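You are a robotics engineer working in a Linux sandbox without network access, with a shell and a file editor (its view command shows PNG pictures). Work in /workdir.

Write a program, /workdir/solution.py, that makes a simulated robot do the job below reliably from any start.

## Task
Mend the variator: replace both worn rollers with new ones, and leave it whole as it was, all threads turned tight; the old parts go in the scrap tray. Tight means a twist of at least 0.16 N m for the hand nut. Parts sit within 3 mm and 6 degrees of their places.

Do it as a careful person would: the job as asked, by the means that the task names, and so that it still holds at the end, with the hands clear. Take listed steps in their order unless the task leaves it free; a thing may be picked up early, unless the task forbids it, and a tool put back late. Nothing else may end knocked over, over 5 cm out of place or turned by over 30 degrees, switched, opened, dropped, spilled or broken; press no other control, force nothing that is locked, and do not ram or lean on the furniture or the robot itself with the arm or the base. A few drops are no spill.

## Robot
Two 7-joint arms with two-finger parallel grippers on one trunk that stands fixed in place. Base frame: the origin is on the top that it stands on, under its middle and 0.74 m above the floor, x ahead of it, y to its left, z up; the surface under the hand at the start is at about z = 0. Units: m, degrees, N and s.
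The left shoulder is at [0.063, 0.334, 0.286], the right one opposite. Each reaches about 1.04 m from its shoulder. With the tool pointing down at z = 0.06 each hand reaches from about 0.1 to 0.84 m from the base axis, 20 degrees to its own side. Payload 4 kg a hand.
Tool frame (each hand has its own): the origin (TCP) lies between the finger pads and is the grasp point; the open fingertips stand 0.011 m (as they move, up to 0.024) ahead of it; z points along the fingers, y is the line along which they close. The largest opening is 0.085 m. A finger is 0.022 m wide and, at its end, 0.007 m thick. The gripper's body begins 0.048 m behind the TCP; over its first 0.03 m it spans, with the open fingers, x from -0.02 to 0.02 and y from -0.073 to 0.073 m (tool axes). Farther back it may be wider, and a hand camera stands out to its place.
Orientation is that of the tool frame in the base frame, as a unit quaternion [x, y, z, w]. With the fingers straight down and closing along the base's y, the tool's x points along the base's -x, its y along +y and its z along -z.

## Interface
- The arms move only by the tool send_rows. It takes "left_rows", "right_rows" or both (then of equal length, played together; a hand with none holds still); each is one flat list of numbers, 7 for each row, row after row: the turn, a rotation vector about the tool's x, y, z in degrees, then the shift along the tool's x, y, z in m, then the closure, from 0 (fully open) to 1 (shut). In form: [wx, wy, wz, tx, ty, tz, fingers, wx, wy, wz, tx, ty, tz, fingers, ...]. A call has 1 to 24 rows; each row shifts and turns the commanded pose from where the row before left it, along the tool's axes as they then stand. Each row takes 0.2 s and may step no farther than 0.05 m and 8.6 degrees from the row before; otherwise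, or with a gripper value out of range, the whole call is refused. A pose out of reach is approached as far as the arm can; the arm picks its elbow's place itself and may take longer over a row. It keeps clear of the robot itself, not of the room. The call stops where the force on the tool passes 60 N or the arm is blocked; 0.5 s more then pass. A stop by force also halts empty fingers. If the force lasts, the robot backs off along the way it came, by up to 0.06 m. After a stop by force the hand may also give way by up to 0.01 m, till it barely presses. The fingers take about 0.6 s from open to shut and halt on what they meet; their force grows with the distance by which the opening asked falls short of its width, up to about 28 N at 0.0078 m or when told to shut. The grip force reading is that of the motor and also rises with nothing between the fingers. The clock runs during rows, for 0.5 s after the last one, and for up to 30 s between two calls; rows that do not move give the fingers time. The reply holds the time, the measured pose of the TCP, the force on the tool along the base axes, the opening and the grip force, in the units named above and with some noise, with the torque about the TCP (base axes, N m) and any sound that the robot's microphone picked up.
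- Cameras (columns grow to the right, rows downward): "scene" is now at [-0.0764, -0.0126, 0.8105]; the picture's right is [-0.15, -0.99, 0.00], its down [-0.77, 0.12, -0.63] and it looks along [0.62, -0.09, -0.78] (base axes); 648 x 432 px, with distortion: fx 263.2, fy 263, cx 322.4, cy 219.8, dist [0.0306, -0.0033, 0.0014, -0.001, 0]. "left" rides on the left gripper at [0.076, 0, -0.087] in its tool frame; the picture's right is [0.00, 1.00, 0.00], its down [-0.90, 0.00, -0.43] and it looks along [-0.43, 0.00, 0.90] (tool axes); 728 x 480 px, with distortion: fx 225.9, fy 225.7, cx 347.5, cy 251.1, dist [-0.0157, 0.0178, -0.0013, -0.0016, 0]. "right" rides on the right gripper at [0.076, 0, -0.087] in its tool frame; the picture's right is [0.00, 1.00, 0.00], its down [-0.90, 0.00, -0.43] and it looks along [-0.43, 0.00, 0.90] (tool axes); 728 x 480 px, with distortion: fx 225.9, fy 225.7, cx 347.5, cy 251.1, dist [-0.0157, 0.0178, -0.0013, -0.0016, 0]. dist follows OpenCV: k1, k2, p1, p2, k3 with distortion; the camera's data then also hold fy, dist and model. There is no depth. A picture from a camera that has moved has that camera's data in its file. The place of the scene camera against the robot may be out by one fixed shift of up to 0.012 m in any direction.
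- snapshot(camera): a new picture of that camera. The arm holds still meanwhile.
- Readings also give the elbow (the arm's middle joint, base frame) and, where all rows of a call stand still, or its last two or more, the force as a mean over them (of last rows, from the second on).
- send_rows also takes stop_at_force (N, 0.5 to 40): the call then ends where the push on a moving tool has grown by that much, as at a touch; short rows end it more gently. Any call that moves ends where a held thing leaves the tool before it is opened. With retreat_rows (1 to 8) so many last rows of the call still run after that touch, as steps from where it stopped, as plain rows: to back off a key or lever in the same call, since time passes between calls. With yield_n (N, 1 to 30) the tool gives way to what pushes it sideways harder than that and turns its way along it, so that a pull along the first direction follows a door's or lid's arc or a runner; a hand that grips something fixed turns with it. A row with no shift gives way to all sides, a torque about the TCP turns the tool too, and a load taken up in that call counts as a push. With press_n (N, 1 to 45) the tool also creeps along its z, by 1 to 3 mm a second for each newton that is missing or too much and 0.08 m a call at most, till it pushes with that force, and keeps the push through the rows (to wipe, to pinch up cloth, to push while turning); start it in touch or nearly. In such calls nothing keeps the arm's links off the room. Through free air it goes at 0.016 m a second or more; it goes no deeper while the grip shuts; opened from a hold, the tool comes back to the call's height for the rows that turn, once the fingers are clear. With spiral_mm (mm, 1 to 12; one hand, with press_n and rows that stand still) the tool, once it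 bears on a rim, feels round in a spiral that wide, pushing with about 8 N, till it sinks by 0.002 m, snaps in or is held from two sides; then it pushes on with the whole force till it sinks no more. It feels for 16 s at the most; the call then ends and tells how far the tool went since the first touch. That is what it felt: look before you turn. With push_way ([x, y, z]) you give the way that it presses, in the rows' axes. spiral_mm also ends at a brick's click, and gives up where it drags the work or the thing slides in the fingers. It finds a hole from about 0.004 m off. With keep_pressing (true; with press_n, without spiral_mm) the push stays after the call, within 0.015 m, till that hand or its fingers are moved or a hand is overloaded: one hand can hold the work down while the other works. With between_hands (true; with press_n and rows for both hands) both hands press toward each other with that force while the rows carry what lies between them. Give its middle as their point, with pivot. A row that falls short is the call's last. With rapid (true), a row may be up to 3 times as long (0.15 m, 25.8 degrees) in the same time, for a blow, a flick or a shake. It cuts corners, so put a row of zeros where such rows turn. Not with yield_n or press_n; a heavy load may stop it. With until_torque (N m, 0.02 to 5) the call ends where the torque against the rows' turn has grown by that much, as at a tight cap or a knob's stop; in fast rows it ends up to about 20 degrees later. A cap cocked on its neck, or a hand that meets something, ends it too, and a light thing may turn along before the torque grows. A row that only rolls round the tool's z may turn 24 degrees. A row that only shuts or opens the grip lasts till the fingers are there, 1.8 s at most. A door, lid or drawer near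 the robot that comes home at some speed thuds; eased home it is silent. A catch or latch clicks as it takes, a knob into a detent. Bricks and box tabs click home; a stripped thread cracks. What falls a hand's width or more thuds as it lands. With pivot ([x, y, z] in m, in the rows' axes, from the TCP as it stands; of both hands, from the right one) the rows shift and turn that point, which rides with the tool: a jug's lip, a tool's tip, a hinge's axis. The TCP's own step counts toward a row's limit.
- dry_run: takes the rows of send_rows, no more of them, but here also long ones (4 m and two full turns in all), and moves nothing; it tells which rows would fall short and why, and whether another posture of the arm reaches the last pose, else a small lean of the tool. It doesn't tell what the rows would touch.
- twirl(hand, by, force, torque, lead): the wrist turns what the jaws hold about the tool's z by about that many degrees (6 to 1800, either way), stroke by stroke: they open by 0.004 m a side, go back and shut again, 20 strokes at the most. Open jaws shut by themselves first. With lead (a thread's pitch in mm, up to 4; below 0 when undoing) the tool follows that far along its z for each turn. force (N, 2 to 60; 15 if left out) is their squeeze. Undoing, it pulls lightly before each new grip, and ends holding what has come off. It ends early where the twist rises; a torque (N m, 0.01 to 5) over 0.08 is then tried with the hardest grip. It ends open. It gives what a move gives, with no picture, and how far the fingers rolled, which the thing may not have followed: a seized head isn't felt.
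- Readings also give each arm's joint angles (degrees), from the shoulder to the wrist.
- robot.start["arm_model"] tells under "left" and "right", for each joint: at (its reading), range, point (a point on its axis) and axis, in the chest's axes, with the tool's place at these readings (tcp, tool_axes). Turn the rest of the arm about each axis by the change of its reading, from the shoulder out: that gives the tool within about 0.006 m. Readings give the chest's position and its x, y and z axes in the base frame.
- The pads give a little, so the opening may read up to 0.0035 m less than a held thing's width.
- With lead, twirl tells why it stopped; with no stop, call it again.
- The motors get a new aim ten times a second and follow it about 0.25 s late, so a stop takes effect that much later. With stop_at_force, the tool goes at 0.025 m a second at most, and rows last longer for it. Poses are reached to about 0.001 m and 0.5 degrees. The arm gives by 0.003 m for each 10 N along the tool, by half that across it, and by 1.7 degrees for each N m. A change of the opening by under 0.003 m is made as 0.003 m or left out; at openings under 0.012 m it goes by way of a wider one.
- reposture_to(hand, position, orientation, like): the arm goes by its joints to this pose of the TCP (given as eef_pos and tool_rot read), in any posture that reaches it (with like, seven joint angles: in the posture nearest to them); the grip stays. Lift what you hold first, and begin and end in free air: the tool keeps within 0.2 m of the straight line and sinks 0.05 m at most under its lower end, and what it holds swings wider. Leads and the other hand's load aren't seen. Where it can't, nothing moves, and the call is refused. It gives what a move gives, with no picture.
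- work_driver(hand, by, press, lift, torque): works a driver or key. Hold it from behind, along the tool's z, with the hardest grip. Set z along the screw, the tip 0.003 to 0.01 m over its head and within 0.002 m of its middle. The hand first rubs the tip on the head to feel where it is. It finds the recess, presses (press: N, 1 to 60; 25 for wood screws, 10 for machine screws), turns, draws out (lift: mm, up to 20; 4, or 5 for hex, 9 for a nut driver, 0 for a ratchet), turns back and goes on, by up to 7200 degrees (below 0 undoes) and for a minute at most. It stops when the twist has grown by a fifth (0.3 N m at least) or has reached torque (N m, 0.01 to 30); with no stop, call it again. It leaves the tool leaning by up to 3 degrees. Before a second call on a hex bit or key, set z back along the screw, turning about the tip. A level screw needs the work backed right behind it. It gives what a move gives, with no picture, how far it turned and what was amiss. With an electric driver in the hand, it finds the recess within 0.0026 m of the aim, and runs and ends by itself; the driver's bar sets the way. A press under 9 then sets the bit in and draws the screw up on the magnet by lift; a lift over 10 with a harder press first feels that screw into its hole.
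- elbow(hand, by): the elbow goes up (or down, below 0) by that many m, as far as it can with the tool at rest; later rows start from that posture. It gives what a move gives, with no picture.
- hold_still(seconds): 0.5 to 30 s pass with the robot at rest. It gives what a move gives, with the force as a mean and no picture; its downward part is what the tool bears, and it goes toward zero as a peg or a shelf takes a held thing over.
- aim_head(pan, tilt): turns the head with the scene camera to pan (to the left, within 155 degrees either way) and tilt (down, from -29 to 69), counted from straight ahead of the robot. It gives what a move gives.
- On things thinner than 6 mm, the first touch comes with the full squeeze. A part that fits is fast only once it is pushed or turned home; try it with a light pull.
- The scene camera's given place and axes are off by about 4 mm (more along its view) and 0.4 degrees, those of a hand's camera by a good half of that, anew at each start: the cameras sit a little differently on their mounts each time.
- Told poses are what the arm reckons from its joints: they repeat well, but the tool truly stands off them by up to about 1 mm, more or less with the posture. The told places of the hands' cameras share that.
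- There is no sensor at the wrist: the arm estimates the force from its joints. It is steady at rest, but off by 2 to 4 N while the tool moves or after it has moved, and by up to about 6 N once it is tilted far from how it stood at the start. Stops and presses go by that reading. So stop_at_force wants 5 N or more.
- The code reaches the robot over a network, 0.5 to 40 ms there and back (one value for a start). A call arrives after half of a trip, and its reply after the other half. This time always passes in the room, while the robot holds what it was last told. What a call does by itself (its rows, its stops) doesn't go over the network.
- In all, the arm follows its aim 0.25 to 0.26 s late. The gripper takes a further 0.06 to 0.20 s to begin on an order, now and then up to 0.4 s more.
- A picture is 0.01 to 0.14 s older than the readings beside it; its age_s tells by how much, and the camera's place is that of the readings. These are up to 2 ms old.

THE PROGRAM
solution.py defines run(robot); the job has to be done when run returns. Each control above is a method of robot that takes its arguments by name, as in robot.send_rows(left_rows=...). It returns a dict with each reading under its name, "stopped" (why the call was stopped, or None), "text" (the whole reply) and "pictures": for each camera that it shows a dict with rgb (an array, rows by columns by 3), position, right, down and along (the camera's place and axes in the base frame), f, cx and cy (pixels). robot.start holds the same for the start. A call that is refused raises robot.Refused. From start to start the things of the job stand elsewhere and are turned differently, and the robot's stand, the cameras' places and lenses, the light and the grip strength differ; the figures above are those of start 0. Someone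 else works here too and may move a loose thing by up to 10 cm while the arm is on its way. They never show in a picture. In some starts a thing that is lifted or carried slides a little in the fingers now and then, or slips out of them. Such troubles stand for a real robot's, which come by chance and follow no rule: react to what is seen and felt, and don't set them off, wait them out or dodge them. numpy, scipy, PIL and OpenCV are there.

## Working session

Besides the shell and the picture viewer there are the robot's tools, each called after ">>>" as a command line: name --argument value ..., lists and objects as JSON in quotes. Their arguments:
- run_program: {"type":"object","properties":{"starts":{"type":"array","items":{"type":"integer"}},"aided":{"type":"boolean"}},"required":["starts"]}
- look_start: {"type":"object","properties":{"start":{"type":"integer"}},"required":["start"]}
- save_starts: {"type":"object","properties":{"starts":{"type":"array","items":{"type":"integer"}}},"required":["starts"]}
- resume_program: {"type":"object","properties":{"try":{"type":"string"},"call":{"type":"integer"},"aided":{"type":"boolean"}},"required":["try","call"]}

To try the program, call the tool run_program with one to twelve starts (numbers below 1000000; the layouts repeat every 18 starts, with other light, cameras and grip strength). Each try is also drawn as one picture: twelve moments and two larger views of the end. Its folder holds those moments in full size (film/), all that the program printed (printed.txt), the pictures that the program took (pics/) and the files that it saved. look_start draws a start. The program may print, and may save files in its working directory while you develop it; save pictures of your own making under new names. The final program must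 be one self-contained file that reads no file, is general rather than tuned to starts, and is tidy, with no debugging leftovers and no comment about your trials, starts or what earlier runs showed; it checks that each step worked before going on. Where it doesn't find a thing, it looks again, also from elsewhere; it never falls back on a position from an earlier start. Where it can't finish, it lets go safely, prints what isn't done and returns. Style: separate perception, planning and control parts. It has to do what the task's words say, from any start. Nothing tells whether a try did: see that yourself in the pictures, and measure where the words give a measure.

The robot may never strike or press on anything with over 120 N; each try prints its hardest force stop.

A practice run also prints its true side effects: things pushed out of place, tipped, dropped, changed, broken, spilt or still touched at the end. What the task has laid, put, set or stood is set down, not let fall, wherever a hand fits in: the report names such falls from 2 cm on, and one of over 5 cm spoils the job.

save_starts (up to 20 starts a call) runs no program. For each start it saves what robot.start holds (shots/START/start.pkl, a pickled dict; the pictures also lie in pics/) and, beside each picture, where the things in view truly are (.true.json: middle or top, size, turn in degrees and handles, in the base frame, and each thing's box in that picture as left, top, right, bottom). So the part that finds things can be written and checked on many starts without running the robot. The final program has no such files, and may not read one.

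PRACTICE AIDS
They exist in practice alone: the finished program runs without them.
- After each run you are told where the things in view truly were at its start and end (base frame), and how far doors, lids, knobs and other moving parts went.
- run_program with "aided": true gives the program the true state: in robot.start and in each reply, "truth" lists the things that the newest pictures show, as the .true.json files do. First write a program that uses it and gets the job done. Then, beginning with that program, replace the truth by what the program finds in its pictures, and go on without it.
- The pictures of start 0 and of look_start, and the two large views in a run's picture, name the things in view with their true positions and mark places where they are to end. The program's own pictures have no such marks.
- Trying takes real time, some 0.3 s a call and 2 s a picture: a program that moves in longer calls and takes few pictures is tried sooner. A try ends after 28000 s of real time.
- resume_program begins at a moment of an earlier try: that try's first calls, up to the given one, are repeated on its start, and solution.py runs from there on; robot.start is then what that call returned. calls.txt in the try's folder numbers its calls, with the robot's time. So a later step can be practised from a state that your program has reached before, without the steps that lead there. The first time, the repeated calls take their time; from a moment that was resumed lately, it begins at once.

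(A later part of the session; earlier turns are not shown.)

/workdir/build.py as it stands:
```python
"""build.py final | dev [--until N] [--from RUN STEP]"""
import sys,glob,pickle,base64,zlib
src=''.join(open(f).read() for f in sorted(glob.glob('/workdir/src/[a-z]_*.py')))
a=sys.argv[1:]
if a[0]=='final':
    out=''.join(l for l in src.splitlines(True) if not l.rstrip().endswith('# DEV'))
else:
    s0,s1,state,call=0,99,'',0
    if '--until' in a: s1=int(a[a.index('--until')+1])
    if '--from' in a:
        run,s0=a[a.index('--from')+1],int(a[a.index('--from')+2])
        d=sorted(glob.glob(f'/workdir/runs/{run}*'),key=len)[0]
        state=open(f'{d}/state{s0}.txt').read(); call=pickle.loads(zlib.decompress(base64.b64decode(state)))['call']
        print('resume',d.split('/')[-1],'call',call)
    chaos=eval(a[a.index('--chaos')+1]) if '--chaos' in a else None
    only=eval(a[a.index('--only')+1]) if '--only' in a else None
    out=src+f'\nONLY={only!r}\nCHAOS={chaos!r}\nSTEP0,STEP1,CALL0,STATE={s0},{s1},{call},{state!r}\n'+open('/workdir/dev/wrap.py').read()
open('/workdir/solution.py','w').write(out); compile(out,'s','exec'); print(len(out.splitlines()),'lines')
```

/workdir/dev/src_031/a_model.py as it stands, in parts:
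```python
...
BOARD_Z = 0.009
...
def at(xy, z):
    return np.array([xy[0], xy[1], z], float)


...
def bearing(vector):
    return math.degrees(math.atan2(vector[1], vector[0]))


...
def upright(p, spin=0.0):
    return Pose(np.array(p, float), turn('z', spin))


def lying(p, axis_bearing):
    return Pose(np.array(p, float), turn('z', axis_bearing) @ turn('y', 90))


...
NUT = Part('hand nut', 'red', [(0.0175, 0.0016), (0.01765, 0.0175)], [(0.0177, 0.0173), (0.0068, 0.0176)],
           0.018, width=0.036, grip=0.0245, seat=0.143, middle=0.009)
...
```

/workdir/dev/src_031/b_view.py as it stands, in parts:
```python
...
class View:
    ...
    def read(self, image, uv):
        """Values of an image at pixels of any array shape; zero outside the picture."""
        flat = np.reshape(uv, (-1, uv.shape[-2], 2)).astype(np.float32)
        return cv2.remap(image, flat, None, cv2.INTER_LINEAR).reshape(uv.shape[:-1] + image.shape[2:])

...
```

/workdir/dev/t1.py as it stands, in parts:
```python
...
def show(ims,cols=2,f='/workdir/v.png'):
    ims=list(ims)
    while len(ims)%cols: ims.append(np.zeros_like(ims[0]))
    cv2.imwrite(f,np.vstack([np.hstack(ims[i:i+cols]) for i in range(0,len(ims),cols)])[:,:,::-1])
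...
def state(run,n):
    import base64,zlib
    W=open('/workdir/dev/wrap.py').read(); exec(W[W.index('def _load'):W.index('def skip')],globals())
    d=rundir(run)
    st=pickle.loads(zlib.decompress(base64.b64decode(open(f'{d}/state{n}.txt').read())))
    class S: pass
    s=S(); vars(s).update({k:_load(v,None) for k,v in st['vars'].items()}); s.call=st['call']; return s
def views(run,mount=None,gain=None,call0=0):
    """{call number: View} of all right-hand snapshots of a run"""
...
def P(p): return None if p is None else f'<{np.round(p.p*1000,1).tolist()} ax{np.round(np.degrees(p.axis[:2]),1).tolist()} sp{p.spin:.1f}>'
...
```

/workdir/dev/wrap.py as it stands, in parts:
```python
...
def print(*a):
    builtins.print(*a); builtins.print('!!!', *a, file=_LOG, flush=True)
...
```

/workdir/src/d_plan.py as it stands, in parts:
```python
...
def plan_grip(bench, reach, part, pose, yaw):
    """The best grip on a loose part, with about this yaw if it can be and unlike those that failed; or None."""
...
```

```bash
cd /workdir && cat src/b_view.py
```

```text
# ======================================================================================
# Perception
# ======================================================================================

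BOARD_COLOUR = np.array([1.28, 1.0, 0.63])


class View:
    """One picture with its camera model, a mask of the hand, and colour classes."""

    def __init__(self, picture, gap=None, tool=None, mount=np.zeros(6), gain=np.ones(3)):
        self.rgb = picture['rgb']
        self.smooth = cv2.GaussianBlur(self.rgb.astype(np.float32), (0, 0), 0.7)
        self.told = Pose(np.array(picture['position'], float),
                         np.array([picture['right'], picture['down'], picture['along']], float).T)
        self.focal = np.array([picture['f'], picture.get('fy', picture['f'])])
        self.centre = np.array([picture['cx'], picture['cy']])
        self.dist = np.array(picture.get('dist', np.zeros(5)), float)
        self.gap, self.tool = gap, tool
        self.adjust(mount, gain)

    def place(self, mount):
        """Correct the told place of the camera by a shift and a turn in its own axes."""
        self.camera = self.told * Pose(mount[:3], Rot.from_rotvec(mount[3:]).as_matrix())

    def adjust(self, mount, gain):
        self.place(mount)
        self.gain, self.masks = gain, {}
        self.clear = np.ones(self.rgb.shape[:2], np.float32)
        if self.tool is not None:
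            for block in hand_blocks(self.gap):
                self.hide(self.tool(corners(*block)), 2)

    def hide(self, points, margin):
        """Leave a convex body out of the picture, with a margin in pixels."""
        hull = cv2.convexHull(self.project(points, True).astype(np.int32))
        cv2.fillConvexPoly(self.clear, hull, 0)
        cv2.polylines(self.clear, [hull], True, 0, 2 * margin + 1)
        self.masks = {}

    def project(self, points, far_out=False):
        """Pixels of points. Points well outside the field of view go to (-999, -999)."""
        c = (np.asarray(points) - self.camera.p) @ self.camera.R
        depth = np.maximum(c[..., 2], 1e-3)
        x, y = c[..., 0] / depth, c[..., 1] / depth
        k1, k2, p1, p2, k3 = self.dist
        r2 = np.minimum(x * x + y * y, 4.5)
        k = 1 + r2 * (k1 + r2 * (k2 + r2 * k3))
        uv = np.stack([x * k + 2 * p1 * x * y + p2 * (r2 + 2 * x * x),
                       y * k + 2 * p2 * x * y + p1 * (r2 + 2 * y * y)], -1) * self.focal + self.centre
        return uv if far_out else np.where(((r2 < 4.5) & (c[..., 2] > 1e-3))[..., None], uv, -999.0)

    def on_level(self, uv, z):
        """Where the rays of these pixels meet the level z."""
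        plain = cv2.undistortPoints(((np.reshape(uv, (-1, 1, 2)) - self.centre) / self.focal), np.eye(3), self.dist)
        rays = np.c_[plain.reshape(-1, 2), np.ones(len(plain))] @ self.camera.R.T
        return self.camera.p + rays * ((z - self.camera.p[2]) / np.minimum(rays[:, 2], -1e-3))[:, None]

    def read(self, image, uv):
        """Values of an image at pixels of any array shape; zero outside the picture."""
        flat = np.reshape(uv, (-1, uv.shape[-2], 2)).astype(np.float32)
        return cv2.remap(image, flat, None, cv2.INTER_LINEAR).reshape(uv.shape[:-1] + image.shape[2:])

    def share(self, colour, points):
        """The share of the visible ones among these points that have a colour; 0 if few are visible."""
        uv = self.project(points)
        seen = self.read(self.clear, uv).sum(-1)
        return self.read(self.mask(colour), uv).sum(-1) / np.maximum(seen, 0.2 * uv.shape[-2])

    def mask(self, colour):
        if colour not in self.masks:
            red, green, blue = cv2.split(self.smooth * self.gain.astype(np.float32) + 2)
            r, b = red / green, blue / green
            glare, dark = self.smooth > 238, green < 0.45 * np.percentile(green[::8, ::8], 80)
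            rule = {'red': lambda: (r > 1.9) & (red > 30) | glare[..., 0] & (r > 1.25) & (b > 0.78),
                    'green': lambda: (r < 0.85) & (b < 0.95) & (green > 14),
                    'brown': lambda: (r > 1.5) & (r < 2.6) & (b < 0.8) & (red > 25),
                    'yellow': lambda: (r > 1.0) & (r < 1.7) & (b < 0.52) & (red > 40) | glare[..., 1] & (b < 0.85),
                    'board': lambda: (r > 1.12) & (r < 1.45) & (b > 0.52) & (b < 0.675) & (red > 40),
                    'steel': lambda: (r > 0.85) & (r < 1.3) & (b > 0.76) & (b < 1.3),
                    'black': lambda: (r > 0.8) & (r < 1.35) & (b < 1.4) & ((b > 0.8) & (green < 130) | (b > 0.62) & dark),
                    'vivid': lambda: np.minimum(np.minimum(r, b), 1) < 0.6 * np.maximum(r, 1)}[colour]
            self.masks[colour] = rule().astype(np.float32) * self.clear
        return self.masks[colour]

    def blobs(self, colour, z, least):
        """Place on the level z and area of each patch of a colour that is larger than `least` square metres."""
        mask = cv2.morphologyEx(self.mask(colour).astype(np.uint8), cv2.MORPH_OPEN, np.ones((2, 2), np.uint8))
        _, _, stats, middles = cv2.connectedComponentsWithStats(mask)
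        found = []
        for pixels, uv in zip(stats[1:, cv2.CC_STAT_AREA], middles[1:]):
            if pixels >= 12:
                p = self.on_level(uv, z)[0]
                sight = p - self.camera.p
                area = pixels * (sight @ self.camera.axis) ** 3 / np.linalg.norm(sight) / self.focal[0] ** 2
                if area > least:
                    found.append((p, area))
        return found


class Grid:
    """A square of cells on a level plane."""

    def __init__(self, middle, half, cell):
        self.cell, self.count = cell, 2 * int(half / cell) + 1
        self.origin = np.array(middle[:2]) - cell * (self.count // 2)

    def points(self, z):
        steps = np.arange(self.count) * self.cell
        x, y = np.meshgrid(self.origin[0] + steps, self.origin[1] + steps)
        return np.stack([x, y, np.full_like(x, z)], -1)

    def index(self, points):
        return np.rint((np.asarray(points)[..., :2] - self.origin) / self.cell).astype(np.int32)

    def peak(self, score):
        _, best, _, where = cv2.minMaxLoc(score)
        return self.origin + self.cell * np.array(where), best


def correlate(image, kernel):
    return cv2.filter2D(image.astype(np.float32), -1, kernel.astype(np.float32), borderType=cv2.BORDER_CONSTANT)


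def spot_round(view, part, base, middle, half):
    """Look in a square for an upright part at the height `base`: its rim, filled with its colour."""
    cell = max(part.radius / 30, half / 200, 0.001)
    grid = Grid(middle, half + part.radius, cell)
    uv = view.project(grid.points(base + part.rim))
    top, clear = view.read(view.smooth, uv), view.read(view.clear, uv)
    inner = cv2.erode(clear, np.ones((3, 3)))
    gx, gy = cv2.Sobel(top, -1, 1, 0), cv2.Sobel(top, -1, 0, 1)
    weight = inner / ((gx * gx + gy * gy).sum(2) + 45.0 ** 2)
    steps = np.arange(-int(part.radius / cell) - 2, int(part.radius / cell) + 3) * cell
    x, y = np.meshgrid(steps, steps)
    r, angle = np.hypot(x, y), np.arctan2(y, x)
    ring = np.exp(-((r - part.radius) / cell) ** 2)
    edge = (correlate((gx * gx - gy * gy).sum(2) * weight, ring * np.cos(2 * angle))
            + correlate(2 * (gx * gy).sum(2) * weight, ring * np.sin(2 * angle)))
    score = np.maximum(edge, 0) / np.maximum(correlate(inner, ring), 0.55 * ring.sum())
    if part.colour:
        face = (r > 0.62 * part.radius) & (r < 0.92 * part.radius)
        fill = correlate(view.read(view.mask(part.colour), uv), face)
        score *= fill / np.maximum(correlate(clear, face), 0.5 * face.sum())
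    xy, best = grid.peak(score)
    return upright(at(xy, base)), best


def spot_box(views, box, base, middle, half):
    """Look in a square for a box at the height `base`: its colour inside its upper edge, and not outside."""
    cell, size = math.sqrt(box.half.max()) / 65, float(np.linalg.norm(box.half))
    grid = Grid(middle, half + size, cell)
    coloured = seen = 0
    for view in views:
        uv = view.project(grid.points(base + 0.6 * box.height))
        coloured, seen = coloured + view.read(view.mask(box.colour), uv), seen + view.read(view.clear, uv)
    evidence = (2 * coloured - seen) / np.maximum(seen, 1)
    spots = Grid((0, 0), size + 6 * cell, cell).points(0)
    found = []
    for spin in np.arange(-90, 90, math.degrees(2.5 * cell / size)):
        beyond = box.beyond(spots @ turn('z', spin))
        scores = [sign * correlate(evidence, band) / np.maximum(correlate(np.minimum(seen, 1), band), 0.45 * band.sum())
                  for sign, band in ((1, (beyond < 0) & (beyond > -5 * cell)), (-1, (beyond > cell) & (beyond < 5 * cell)))]
        xy, score = grid.peak((scores[0] + scores[1]) / 2)
        found.append((upright(at(xy, base), spin), score))
    return max(found, key=lambda f: f[1])


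def silhouette(view, pose, shape):
    """Evenly spread points of a convex shape (in its own frame) on its outline, and their normals."""
    uv = view.project(pose(shape), True)
    hull = cv2.convexHull(uv.astype(np.float32), returnPoints=False)[:, 0]
    hull = np.r_[hull, hull[0]]
    run = np.r_[0, np.cumsum(np.linalg.norm(np.diff(uv[hull], axis=0), axis=1))]
    spots = np.linspace(0, run[-1], int(np.clip(run[-1] / 2.5, 24, 160)), endpoint=False)
    points = np.stack([np.interp(spots, run, shape[hull, k]) for k in range(3)], -1)
    along = np.diff(uv[hull], axis=0)[np.searchsorted(run, spots, 'right') - 1]
    normals = np.c_[along[:, 1], -along[:, 0]] / np.linalg.norm(along, axis=1)[:, None]
    return points, normals


def trace_outline(view, pose, shape, colour, window):
    """Match a shape's outline with edges no farther than `window` pixels from it.

    Gives the outline's points that have an edge, their normals, the edges' pixels, and the
    number of points that were free to be seen (at least two fifths of all).
    """
    points, normals = silhouette(view, pose, shape)
    uv = view.project(pose(points))
    steps = np.arange(-window - 2, window + 2.01, 0.25)
    line = uv[:, None] + steps[None, :, None] * normals[:, None]
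    values, clear = view.read(view.smooth, line), view.read(view.clear, line)
    contrast = np.linalg.norm(values[:, 12:-4] - values[:, 4:-12], axis=2)
    merit = contrast * np.exp(-0.5 * (steps[8:-8] / window) ** 2) * (np.minimum(clear[:, :-16], clear[:, 16:]) > 0.5)
    if colour:
        inside = view.read(view.mask(colour), line)
        merit = merit * (0.05 + inside[:, :-16] * (1.2 - inside[:, 16:]))
    crest = np.zeros(contrast.shape, bool)
    crest[:, 1:-1] = (contrast[:, 1:-1] >= contrast[:, :-2]) & (contrast[:, 1:-1] > contrast[:, 2:])
    merit = merit * crest
    rows, best = np.arange(len(uv)), np.clip(merit.argmax(1), 1, merit.shape[1] - 2)
    a, b, c = (contrast[rows, best + k] for k in (-1, 0, 1))
    offsets = steps[8:-8][best] + 0.125 * (a - c) / np.minimum(a - 2 * b + c, -1e-6)
    good = (merit[rows, best] > 4) & (b > 8)
    free = max((clear[:, len(steps) // 2] > 0.5).sum(), 0.4 * len(uv))
    return points[good], normals[good], (uv + offsets[:, None] * normals)[good], free


def misfit(view, pose, trace):
    points, normals, edges, _ = trace
    return ((view.project(pose(points), True) - edges) * normals).sum(1)


def fit_pose(views, part, guess, slack, windows=(7, 4, 2), frame=np.eye(3)):
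    """Fit a part to its edges in the views.

    `slack` tells how far the pose may be from the guess: three shifts and three turns, along
    the axes of `frame`. Gives the pose and the share of the outline that lies on an edge.
    """
    scale = np.r_[slack[:3], np.radians(slack[3:])]

    def posed(x):
        step = x * scale
        return Pose(guess.p + frame @ step[:3], Rot.from_rotvec(frame @ step[3:]).as_matrix() @ guess.R)

    def residuals(x):
        pose = posed(x)
        return np.concatenate([misfit(view, pose, trace) for view, trace in traces])

    x = np.zeros(6)
    for window in windows:
        shapes = part.shapes if window <= 4 else part.shapes[:1]
        traces = [(view, trace_outline(view, posed(x), *shape, window)) for view in views for shape in shapes]
        r = residuals(x)
        if len(r) < 8:
            return guess, 0.0
        slopes = np.stack([(residuals(x + 1e-3 * e) - r) * 1e3 for e in np.eye(6)], -1)
        step = np.zeros(6)
        for softness in np.geomspace(window, 0.2 * window, 6):
            weights = 1 / (1 + ((r + slopes @ step) / softness) ** 2) ** 2
            step = -np.linalg.solve(slopes.T @ (weights[:, None] * slopes) + np.eye(6), slopes.T @ (weights * r) + x)
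        x = x + step
    return posed(x), float((np.abs(residuals(x)) < 1.0).sum() / sum(trace[3] for _, trace in traces))
```

```bash
cd /workdir && cat src/c_find.py
```

```text
def fit_flat(view, part, base, middle, half):
    """The best pose of an upright part at the height `base` within a square, and how well it fits."""
    guess, score = spot_round(view, part, base, middle, half)
    if score < 0.25:
        return guess, 0.0
    return fit_pose([view], part, guess, [0.003, 0.003, 0.0003, 0.2, 0.2, 0.01], (7, 4, 2) if part.colour else (3, 2, 2))


def find_seated(view, part, middle, half):
    """The pose of a part that sits on the spindle, within a square, or None."""
    pose, quality = fit_flat(view, part, part.seat, middle, half)
    return pose if quality > 0.5 else None


def sits_at(view, part, seated):
    """Whether a view shows a part in this pose on the spindle."""
    if part is PLATE:
        face = seated(revolve((0.033, 0.012), (0.045, 0.008)))
        return view.share('black', face) > 0.5 and view.share('green', face) < 0.03 and plate_spin(view, seated) is not None
    pose, quality = fit_pose([view], part, seated, [0.0015, 0.0015, 0.0015, 1, 1, 0.01], (5, 3, 2))
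    colour = view.share(part.colour, pose(revolve((0.8 * part.radius, part.rim))))
    log('is_on', part.name, pose, quality, colour)  # DEV
    return quality > 0.5 and colour > 0.4 and apart(pose.p, seated.p) < 0.003 and abs(pose.p[2] - seated.p[2]) < 0.0035


def find_spindle(view, near):
    """The spindle's place, from its tip and shoulder, given that of a part that sits round it."""
    guess = upright(at(near, SPINDLE.seat))
    pose, quality = fit_pose([view], SPINDLE, guess, [0.001, 0.001, 0.0001, 0.01, 0.01, 0.01], (3, 2, 2))
    return (pose if quality > 0.4 else guess).p[:2]


def find_variator(views, middle, half):
    """The place of the whole variator, by its cover with the nut on top, or None."""
    best, place = 0.2, None
    for view in views:
        cover, score = spot_round(view, COVER, COVER.seat, middle, half)
        nut = view.share('red', upright(at(cover.p, NUT.seat))(revolve((0.004, 0.012), (0.013, 0.018))))
        if score > best and nut > 0.2:
            best, place = score, cover.p[:2]
    return place


def calibrate_camera(views, near):
    """Find how the hand camera sits on its mount, from views of the variator from several sides.

    Gives the correction of the mount and the variator's place, or None if the views disagree.
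    """
    traces = []
    for view in views:
        guess, _ = spot_round(view, COVER, COVER.seat, near, 0.04)
        pose, quality = fit_pose([view], COVER, guess, [0.004, 0.004, 0.005, 1, 1, 0.01], (9, 5, 3, 2))
        if quality > 0.5:
            traces.append((view, COVER, trace_outline(view, pose, COVER.outline, COVER.colour, 2)))
    if len(traces) < 3:
        return None
    views = [view for view, _, _ in traces]
    scale = np.r_[[0.003] * 3, np.radians([0.25] * 3), 0.05, 0.05]

    def seated(part, x):
        return upright(at(near + x[6:] * scale[6:], part.seat))

    def residuals(x):
        for view in views:
            view.place(x[:6] * scale[:6])
        return np.concatenate([misfit(view, seated(part, x), trace) for view, part, trace in traces] + [x])

    x = np.zeros(8)
    for window in (3, 2, 2):
        x = least_squares(residuals, x, loss='soft_l1', f_scale=0.4, max_nfev=12).x
        residuals(x)
        traces = [(view, part, trace_outline(view, seated(part, x), part.outline, part.colour, window))
                  for view in views for part in (COVER, NUT)]
    for view, part, trace in traces:
        if part is COVER and (np.abs(misfit(view, seated(part, x), trace)) < 1.0).sum() < 0.5 * trace[3]:
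            return None
    return x[:6] * scale[:6], seated(COVER, x).p[:2]


def colour_gain(view, centre):
    """Gains that give the board round the variator its usual colour."""
    uv = view.project(upright(at(centre, BOARD_Z))(revolve((0.12, 0), (0.14, 0), (0.16, 0), count=90)))
    colours = view.read(view.smooth, uv)[view.read(view.clear, uv) > 0.5] + 2
    colours = colours / colours[:, 1:2]
    woody = colours[(colours[:, 0] > 1.1) & (colours[:, 0] < 1.5) & (colours[:, 2] > 0.5) & (colours[:, 2] < 0.74)]
    return BOARD_COLOUR / np.median(woody, axis=0) if len(woody) > 20 else np.ones(3)


@dataclass
class Board:
    """The work board: its pose, the cells with small rails on it, and the side where the leaflet stands."""
    pose: Pose
    rails: np.ndarray
    leaflet: np.ndarray

    def beyond(self, points):
        return BOARD.beyond(self.pose.inverse()(points))

    def toward_leaflet(self, points):
        """How far points lie past the board's edge on the leaflet's side."""
        if not self.leaflet.any():
            return np.full(np.shape(points)[:-1], -1.0)
        return self.pose.inverse()(points) @ self.leaflet - BOARD.half @ np.abs(self.leaflet[:2])

    def level(self, point):
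        return BOARD_Z if self.beyond(at(point, 0)) < 0 else 0.0


def find_board(views, centre):
    """The board that the variator stands on, or None. The first view has to be one from above."""
    guess, score = spot_box(views, BOARD, 0.0, centre, 0.3)
    log('board score', score)  # DEV
    if score < 0.4:
        return None
    pose, _ = fit_pose(views, BOARD, guess, [0.01, 0.01, 0.0001, 0.01, 0.01, 2], (14, 10, 7, 4, 2))
    board, view = Board(pose, np.zeros((0, 3)), np.zeros(3)), views[0]
    cells = Grid(pose.p, 0.45, 0.002).points(BOARD_Z)
    uv, outside = view.project(cells), board.beyond(cells)
    grey = np.log(view.read(view.smooth, uv).sum(2) + 10)
    wood = cv2.erode(view.read(view.mask('board'), uv), np.ones((3, 3)))
    lines = cv2.morphologyEx(grey, cv2.MORPH_BLACKHAT, np.ones((5, 5), np.uint8))
    board.rails = cells[(lines > 0.13) & (cv2.dilate(wood, np.ones((5, 5))) > 0.5) & (outside < -0.01)]
    paper = np.zeros(outside.shape, bool)
    for view in views:
        uv = view.project(cells)
        green = view.read(view.smooth, uv)[..., 1]
        usual = np.median(green[(view.read(view.mask('board'), uv) > 0.5) & (outside < 0)])
        paper |= (view.read(view.mask('steel'), uv) > 0.5) & (green > usual)
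    paper = pose.inverse()(cells[paper & (outside > 0) & (outside < 0.055)])
    sides = [(k, sign) for k in (0, 1) for sign in (1, -1)]
    counts = [(sign * paper[:, k] > BOARD.half[k]).sum() for k, sign in sides]
    log('paper', counts)  # DEV
    if max(counts) > 100:
        k, sign = sides[int(np.argmax(counts))]
        board.leaflet[k] = sign
    return board


def find_tray(view, board, middle, half):
    """The pose of the scrap tray's underside within a square, or None."""
    guess, score = spot_box([view], TRAY, BOARD_Z, middle, half)
    if score < 0.55 or board.beyond(guess.p) > 0.1 or board.toward_leaflet(guess.p) > 0:
        return None
    guesses = [upright(at(guess.p, board.level(guess.p)), guess.spin + a) for a in (0, 90)]
    fits = [fit_pose([view], TRAY, guess, [0.008, 0.008, 0.0005, 0.2, 0.2, 8], (14, 8, 4, 3, 2)) for guess in guesses]
    pose, quality = max(fits, key=lambda fit: fit[1])
    log('tray score', score, quality)  # DEV
    return pose if quality > 0.45 else None


def fit_rolling(view, part, place, level):
    """The pose of a roller or the nut that rests on `level` near a place, and how well it fits."""
    toward = bearing(view.camera.p - place)
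    guesses = [lying(at(place, level + part.radius) - part.middle * heading(way), way)
               for way in toward + np.arange(-75, 90, 30)]
    if part in ROLLERS:
        guesses.append(upright(at(place, level + part.width / 2)))
    slack = [0.004, 0.004, 0.0005, 1.5, 1.5, 15] if level <= BOARD_Z + 0.001 else [0.004, 0.004, 0.004, 8, 8, 15]
    fits = [fit_pose([view], part, guess, slack, (6, 4, 3, 2)) for guess in guesses]
    if part is NEW_ROLLER:
        fits = [(pose, quality * brass_agrees(view, pose)) for pose, quality in fits]
    return max(fits, key=lambda fit: fit[1])


def brass_agrees(view, pose):
    """How well the picture shows a new roller's brass core where the pose puts it, and nowhere else."""
    toward = view.camera.p - pose.p
    toward /= np.linalg.norm(toward)
    facing = toward @ pose.axis
    side = revolve((0.0114, -0.005), (0.0114, 0.0), (0.0114, 0.005), count=24)
    side = side[(side * [1, 1, 0]) @ pose.R.T @ toward > 0.0114 * 0.6 * math.sqrt(1 - facing ** 2)]
    green = view.share('green', pose(side)) if abs(facing) < 0.9 else 1.0
    core = revolve((0.002, math.copysign(0.009, facing)), (0.005, math.copysign(0.009, facing)), count=12)
    brass = 1 - view.share('green', pose(core)) if abs(facing) > 0.35 else 1.0
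    return 0.3 + 0.7 * green * brass


def fit_blobs(view, part, ground, middle, half):
    """For each patch of a part's colour within a square: the best pose of such a part on the ground, and its merit."""
    def borne(point, level):
        inner, outer = ground(point + revolve((0.002, 0), (0.007, 0), count=12)).reshape(2, -1).max(1)
        return max(inner, outer) == level and (inner == level or level > BOARD_Z + 0.001)

    camera, around, found = view.camera.p, revolve((0.008, 0), count=8), []
    for place, _ in view.blobs(part.colour, BOARD_Z + part.radius, 7e-5):
        sight = (place - camera) / (place[2] - camera[2])
        levels = np.unique(ground(place + np.outer(np.arange(-0.01, 0.16, 0.002), sight)[:, None] + around))
        fits = []
        for level in levels[levels < min(0.15, camera[2] - 0.06)]:
            rest = camera + (level + part.radius - camera[2]) * sight
            if (ground(rest + around) == level).any() and np.abs(rest[:2] - middle[:2]).max() < half:
                pose, merit = fit_rolling(view, part, rest, float(level))
                fits += [(pose, merit)] if borne(pose((0, 0, part.middle)), level) else []
        found += sorted(fits, key=lambda fit: fit[1])[-1:]
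    return found


def leaning_guesses(view, part, ground, centre):
    """Poses of a large round part that leans on the variator: those that cover most of its colour and little else."""
    face = revolve(*((share * part.radius, part.rim) for share in (0.5, 0.75, 0.95)), count=16)
    underside, guesses = np.vstack([revolve((part.radius, 0), count=24), face]), []
    for way, tilt, out in itertools.product(range(0, 360, 12), range(15, 70, 10), np.arange(0.03, 0.13, 0.012)):
        pose = Pose(at(centre, 0) + out * heading(way), turn('z', way) @ turn('y', tilt))
        pose.p[2] = (ground(pose(underside)) - pose(underside)[:, 2]).max()
        sight = view.camera.p - pose((0, 0, part.rim))
        size = max(sight @ pose.axis, 0) / np.linalg.norm(sight) ** 3
        guesses.append((pose, (view.share(part.colour, pose(face)) - 0.75) * size))
    return [pose for pose, score in sorted(guesses, key=lambda guess: -guess[1])[:6] if score > 0]


def fit_tilted(view, part, ground, centre, middle, half):
    """Poses, with their merits, of a round part that leans on something or lies on top of it."""
    levels = [z for z in (0.005, 0.015, 0.03, 0.05, 0.075, 0.1, 0.126, 0.14, 0.155) if z < view.camera.p[2] - 0.08]
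    spotted = sorted((spot_round(view, part, level, middle, half) for level in levels), key=lambda spot: -spot[1])
    guesses = [guess for guess, score in spotted[:4] if score > 0.1]
    if part.large:
        guesses += leaning_guesses(view, part, ground, centre)
    windows = (16, 11, 7, 4, 3, 2) if part.large else (7, 5, 4, 3, 2)
    fits = [fit_pose([view], part, guess, [0.008, 0.008, 0.01, 8, 8, 8], windows) for guess in guesses]
    return [(pose, quality - 0.1) for pose, quality in fits
            if abs((pose(part.outline)[:, 2] - ground(pose(part.outline))).min()) < 0.03 and shows_face(view, part, pose)]


def shows_face(view, part, pose):
    """Whether a round part's face is in view and has its colour; the open pulley has a like rim, but shows rollers."""
    face = pose(revolve((0.65 * part.radius, part.rim), (0.85 * part.radius, part.rim)))
    sight = view.camera.p - pose((0, 0, part.rim))
    return (sight @ pose.axis > 0.3 * np.linalg.norm(sight)
            and view.share(part.colour, face) > 0.65 and view.share('green', face) < 0.05)


def find_loose(view, part, ground, centre, middle, half):
    """Poses of the parts of a kind that lie about within a square.

    `ground` gives the height under points, and `centre` is the variator's place.
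    """
    if part in ROLLERS:
        least = 0.25 if part is NEW_ROLLER else 0.5     # nothing else is green, but much is brown
        fits = fit_blobs(view, part, ground, middle, half)
        log('blobs', part.name, fits)  # DEV
        return [pose for pose, merit in fits if merit > least]
    fits = []
    for level in (BOARD_Z, 0.0):
        pose, quality = fit_flat(view, part, level, middle, half)
        if abs(ground(pose.p) - level) < 0.001:
            if quality > 0.75:
                return [pose]
            fits.append((pose, quality))
    fits += fit_tilted(view, part, ground, centre, middle, half)
    if part is NUT:
        fits += [(pose, merit) for pose, merit in fit_blobs(view, part, ground, middle, half)
                 if view.share(NUT.colour, pose(revolve((0.012, NUT.middle)))) > 0.5]
    log('loose', part.name, fits)  # DEV
    return [pose for pose, merit in sorted(fits, key=lambda fit: fit[1])[-1:] if merit > 0.5]


def pulley_spin(view, centre):
    """The bearing of one of the open pulley's channels, by the tops of their walls."""
    spins = np.arange(-30, 30, 0.25)
    along, across = np.meshgrid(np.linspace(0.034, 0.062, 12), [-0.002, 0, 0.002])
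    walls = np.array([np.stack([along, across + side * WALL_SIDE, np.full_like(along, WALL_Z)], -1) @ turn('z', 60 * k).T
                      for k in range(CHANNELS) for side in (1, -1)])
    uv = view.project(np.array([upright(at(centre, 0), spin)(walls) for spin in spins]))
    grey = (view.read(view.smooth, uv).sum(-1) * view.read(view.clear, uv).min(-2, keepdims=True)).mean(-1)
    ridge = np.sqrt(np.abs(grey[..., 1] - grey[..., 0])) + np.sqrt(np.abs(grey[..., 1] - grey[..., 2]))
    score = ridge.mean(1)
    return float(spins[np.argmax(sum(np.roll(score, k) for k in range(-3, 4)))])


def channel_pose(centre, angle):
    """The pose of a roller in the channel of this bearing."""
    return lying(at(centre, ROLLER_Z) + ROLLER_CIRCLE * heading(angle), angle + 90)


def channel_content(view, centre, angle, before):
    """The kind of roller that lies properly in a channel, or None.

    One that was not there before has to show between the walls, and be longer along them than across.
    """
    roller = upright(channel_pose(centre, angle).p, angle)

    def share(colour, x, y, z):
        """How much of a rectangle, given by its ranges along and across the channel, has a colour."""
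        return view.share(colour, roller([(a, b, z) for a in np.linspace(*x, 41) for b in np.linspace(*y, 41)]))

    back, band, span = (-0.006, 0.006), (-0.004, 0.004), (-0.016, 0.016)
    for part in ROLLERS:
        on_walls = max(share(part.colour, back, (y, y), 0.001) for y in (-0.0125, 0.0125)) > 0.5
        crosswise = share(part.colour, span, band, 0.005) < share(part.colour, band, span, 0.005) + 0.015
        if share(part.colour, back, back, 0.007) > 0.6 and (part is before or not (on_walls or crosswise)):
            return part
    return None


def find_strays(view, centre):
    """Kind and rough pose of each roller in the grey, open pulley, as seen from overhead."""
    grid = Grid(centre, COVER.radius, 0.001)
    cells, found = grid.points(STRAY_Z), []
    vivid = view.read(np.maximum(view.mask('vivid'), view.mask('green')), view.project(cells))
    vivid[np.linalg.norm(cells[..., :2] - centre, axis=-1) > PULLEY.radius - 0.004] = 0
    while True:
        xy, score = grid.peak(cv2.GaussianBlur(vivid, (0, 0), 8))
        if score < 0.25:
            return found
        patch = (np.linalg.norm(cells[..., :2] - xy, axis=-1) < 0.016) & (vivid > 0)
        part = NEW_ROLLER if view.share('green', cells[patch]) > 0.2 else WORN_ROLLER
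        found.append((part, lying(at(xy, STRAY_Z), bearing(xy - centre) + 90)))
        vivid[patch] = 0


def plate_spin(view, pose):
    """The bearing of one of the ramp plate's three pairs of white shoes, or None."""
    spins = np.arange(-60, 60, 0.25)
    along, across = np.meshgrid(SHOE_CIRCLE + np.linspace(-0.003, 0.003, 4), [-0.0095, -0.005, 0.005, 0.0095])
    pair = np.stack([along, across, np.full_like(along, SHOE_Z)], -1)
    level = Pose(pose.p, pose.R @ turn('z', -pose.spin))
    uv = view.project(level(np.array([[pair @ turn('z', spin + 120 * k).T for k in range(3)] for spin in spins])))
    grey = np.log(view.read(view.smooth, uv)[..., 1].mean(-1) + 10)
    seen = view.read(view.clear, uv).min((-1, -2))
    score = ((np.minimum(grey[..., 1], grey[..., 2]) - (grey[..., 0] + grey[..., 3]) / 2) * seen).clip(0).sum(1)
    best = int(np.argmax(score))
    if score[best] < 0.35:
        return None
    near = np.arange(best - 10, best + 11)
    weights = (score[near % len(spins)] - 0.5 * score[best]).clip(0)
    return float(spins[0] + 0.25 * (near @ weights) / weights.sum())


def fit_held(view, part, guess):
    """The pose of a part between the fingers, where it may have slid or tipped, or None."""
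    tipping = 0.01 if part in ROLLERS else 5.0 if part.large else 2.0
    slack = [0.003, 0.0015, 0.003, 0.4, tipping, 0.01]
    best, merit = None, 0.45
    for slide in ([0, 0, 0], [0, 0, 0.004], [0.004, 0, 0], [-0.004, 0, 0], [0, 0, 0.008]):
        start = Pose(guess.p + view.tool.R @ slide, guess.R)
        pose, quality = fit_pose([view], part, start, slack, (8, 4, 3, 2), view.tool.R)
        if quality > merit:
            best, merit = pose, quality + 0.05
        if merit > 0.85:
            break
    spin = plate_spin(view, best) if part is PLATE and best is not None else None
    return best if spin is None else Pose(best.p, best.R @ turn('z', wrap(spin - 30 - best.spin, 120)))


def scrap_in_tray(view, tray):
    """Rough poses of the worn rollers in the tray. One on end shows a thin sickle; two may make one patch."""
    cells = Grid((0, 0), TRAY.half.max(), 0.001).points(TRAY_FLOOR + WORN_ROLLER.radius)
    brown = (view.read(view.mask('brown'), view.project(tray(cells))) > 0.5) & (TRAY.beyond(cells) < 0)
    brown = cv2.morphologyEx(brown.astype(np.uint8), cv2.MORPH_OPEN, np.ones((2, 2), np.uint8))
    brown = cv2.morphologyEx(brown, cv2.MORPH_CLOSE, np.ones((5, 5), np.uint8))
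    found = []
    for patch in cv2.findContours(brown, cv2.RETR_EXTERNAL, cv2.CHAIN_APPROX_NONE)[0]:
        (column, row), _ = cv2.minEnclosingCircle(patch)
        place, square_mm = cells[int(row), int(column)], cv2.contourArea(cv2.convexHull(patch))
        if square_mm > 50 and TRAY.beyond(place) < -0.006:
            log('scrap area', square_mm)  # DEV
            shifts = (0,) if square_mm < 510 else (-0.01, 0.01)
            found += [lying(tray(place + (shift, 0, 0)), tray.spin) for shift in shifts]
    return found
```

```bash
cd /workdir && python build.py dev --from 031_start3 10 --only 10, && sed -n 80,100p runs/031_start3/log.txt | cut -c1-170
```

```text
resume 031_start3 call 54
2306 lines
49 131.7 send 2  [464.2, -191.4, 183.3] y-89.9 g35.1 F[-0.7, -0.7, -1.4] Tz-0.16 j-28,58  
    lay hand nut T<[264.4, -61.1, 33.5] y-90.0 l-1.1>
50 134.8 send 12  [263.7, -61.2, 53.8] y-90.0 g35.1 F[-1.0, 0.3, 0.3] Tz-0.03 j-22,11  
51 136.0 send 5 stop_=6.0 [264.4, -61.7, 46.6] y-90.2 g35.1 F[-0.9, 0.6, 1.3] Tz-0.06 j-21,10  stopped in row 3 (right hand): the force on the tool changed by as muc
52 136.9 send 4 stop_=6.0 [264.4, -61.7, 46.6] y-90.2 g35.1 F[-0.7, 0.7, 1.4] Tz-0.05 j-21,10  stopped in row 2 (right hand): the force on the tool changed by as muc
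53 137.9 send 1  [264.4, -61.7, 46.5] y-90.2 g49.1 F[-0.4, 0.9, 0.8] Tz-0.06 j-21,10  
54 138.8 send 2  [264.4, -60.6, 76.7] y-90.0 g49.1 F[-0.4, 0.3, -0.4] Tz-0.17 j-25,12  
=== step 10 screw the hand nut tight (after call 54)
    pick hand nut <[264.3, -62.0, 9.0] ax[0.0, -0.0] sp-0.4> G(T<[264.3, -55.0, 33.5] y-90.0 l0.0> cost=30)
55 139.8 send 2  [264.1, -54.7, 78.4] y-90.2 g49.1 F[-0.3, -0.4, -0.5] Tz-0.21 j-25,13  
56 snap 
      T hand nut [264, -63, 18] yaw 56.0 tilt 0
    pick hand nut <[265.6, -61.9, 9.0] ax[0.0, -0.0] sp-0.0> G(T<[265.6, -61.9, 33.5] y-90.0 l0.0> cost=0)
57 140.6 send 1  [265.4, -62.3, 55.5] y-90.0 g49.1 F[-1.2, 0.4, 0.4] Tz-0.06 j-22,11  
58 142.1 send 5 stop_=6.0 [265.8, -61.6, 33.6] y-90.0 g49.1 F[-0.9, 0.2, 0.8] Tz-0.01 j-19,9  
59 143.2 send 1  [266.0, -62.3, 33.5] y-90.2 g35.1 F[-0.6, 0.8, 0.3] Tz0.01 j-18,8  
60 148.2 send 19  [451.5, -183.0, 194.0] y-29.9 g0.0 F[-1.2, -0.6, -0.9] Tz-0.09 j-45,107  INJECTED drop of hand nut 0.083 off
!!! Trying again: the hand nut slipped out of the fingers.
61 149.3 send 1  [451.5, -183.0, 194.0] y-29.9 g32.0 F[-1.3, -0.5, -0.9] Tz-0.08 j-45,107  
62 150.2 send 2  [450.4, -182.6, 214.2] y-29.9 g32.0 F[-0.3, -0.6, -0.5] Tz-0.23 j-46,109  
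63 151.4 send 3  [517.0, -220.8, 212.7] y-29.9 g32.0 F[-1.3, 0.1, -1.0] Tz0.01 j-44,116  
```

```bash
cd /workdir && cat > /tmp/t.py <<'E'
exec(open('/workdir/dev/t1.py').read())
import time
s=state('031_start3',10); b=s.bench; r=s.reach
b.loose=[(p,q) for p,q in b.loose if p is not NUT]
for xy in ((0.331,-0.151),(0.30,-0.2),(0.25,-0.15),(0.6,-0.1)):
    pose=upright(at(xy,BOARD_Z)); t=time.process_time()
    g=plan_grip(b,r,NUT,pose,-90); print(xy,g,time.process_time()-t)
s=state('031_start9',10); b=s.bench; r=s.reach
b.loose=[(p,q) for p,q in b.loose if p is not NUT]
print(P(b.tray), b.board.pose.p, b.board.leaflet)
pose=lying(np.array([.7143,-.0412,.0267]),bearing([26,-51])); t=time.process_time()
print(plan_grip(b,r,NUT,pose,-90),time.process_time()-t)
v=views('031_start9'); ks=sorted(v)[-4:]
show([v[k].rgb for k in ks])
E
python /tmp/t.py; python build.py dev --from 030_start9 10 --only 10,
```

```text
(0.331, -0.151) Grip(tool=Tool(p=array([ 0.33, -0.15,  0.03]), yaw=np.float64(-90.0), lean=0), opening=0.044, cost=np.float64(0.0), hover=0.045) 0.038476054999999953
(0.3, -0.2) Grip(tool=Tool(p=array([ 0.3 , -0.2 ,  0.03]), yaw=np.float64(-90.0), lean=0), opening=0.044, cost=np.float64(0.0), hover=0.045) 0.03218303300000003
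(0.25, -0.15) Grip(tool=Tool(p=array([ 0.25, -0.15,  0.03]), yaw=np.float64(-90.0), lean=0), opening=0.044, cost=np.float64(0.0), hover=0.045) 0.03180748199999994
(0.6, -0.1) Grip(tool=Tool(p=array([ 0.6 , -0.1 ,  0.03]), yaw=np.float64(-90.0), lean=0), opening=0.049999999999999996, cost=np.float64(0.0), hover=0.045) 0.028995790999999937
<[789.4, -80.9, 8.9] ax[-0.0, -0.0] sp0.1> [ 0.52 -0.16 -0.  ] [0. 1. 0.]
None 0.01565212599999999
resume 030_start9 call 60
2306 lines
```

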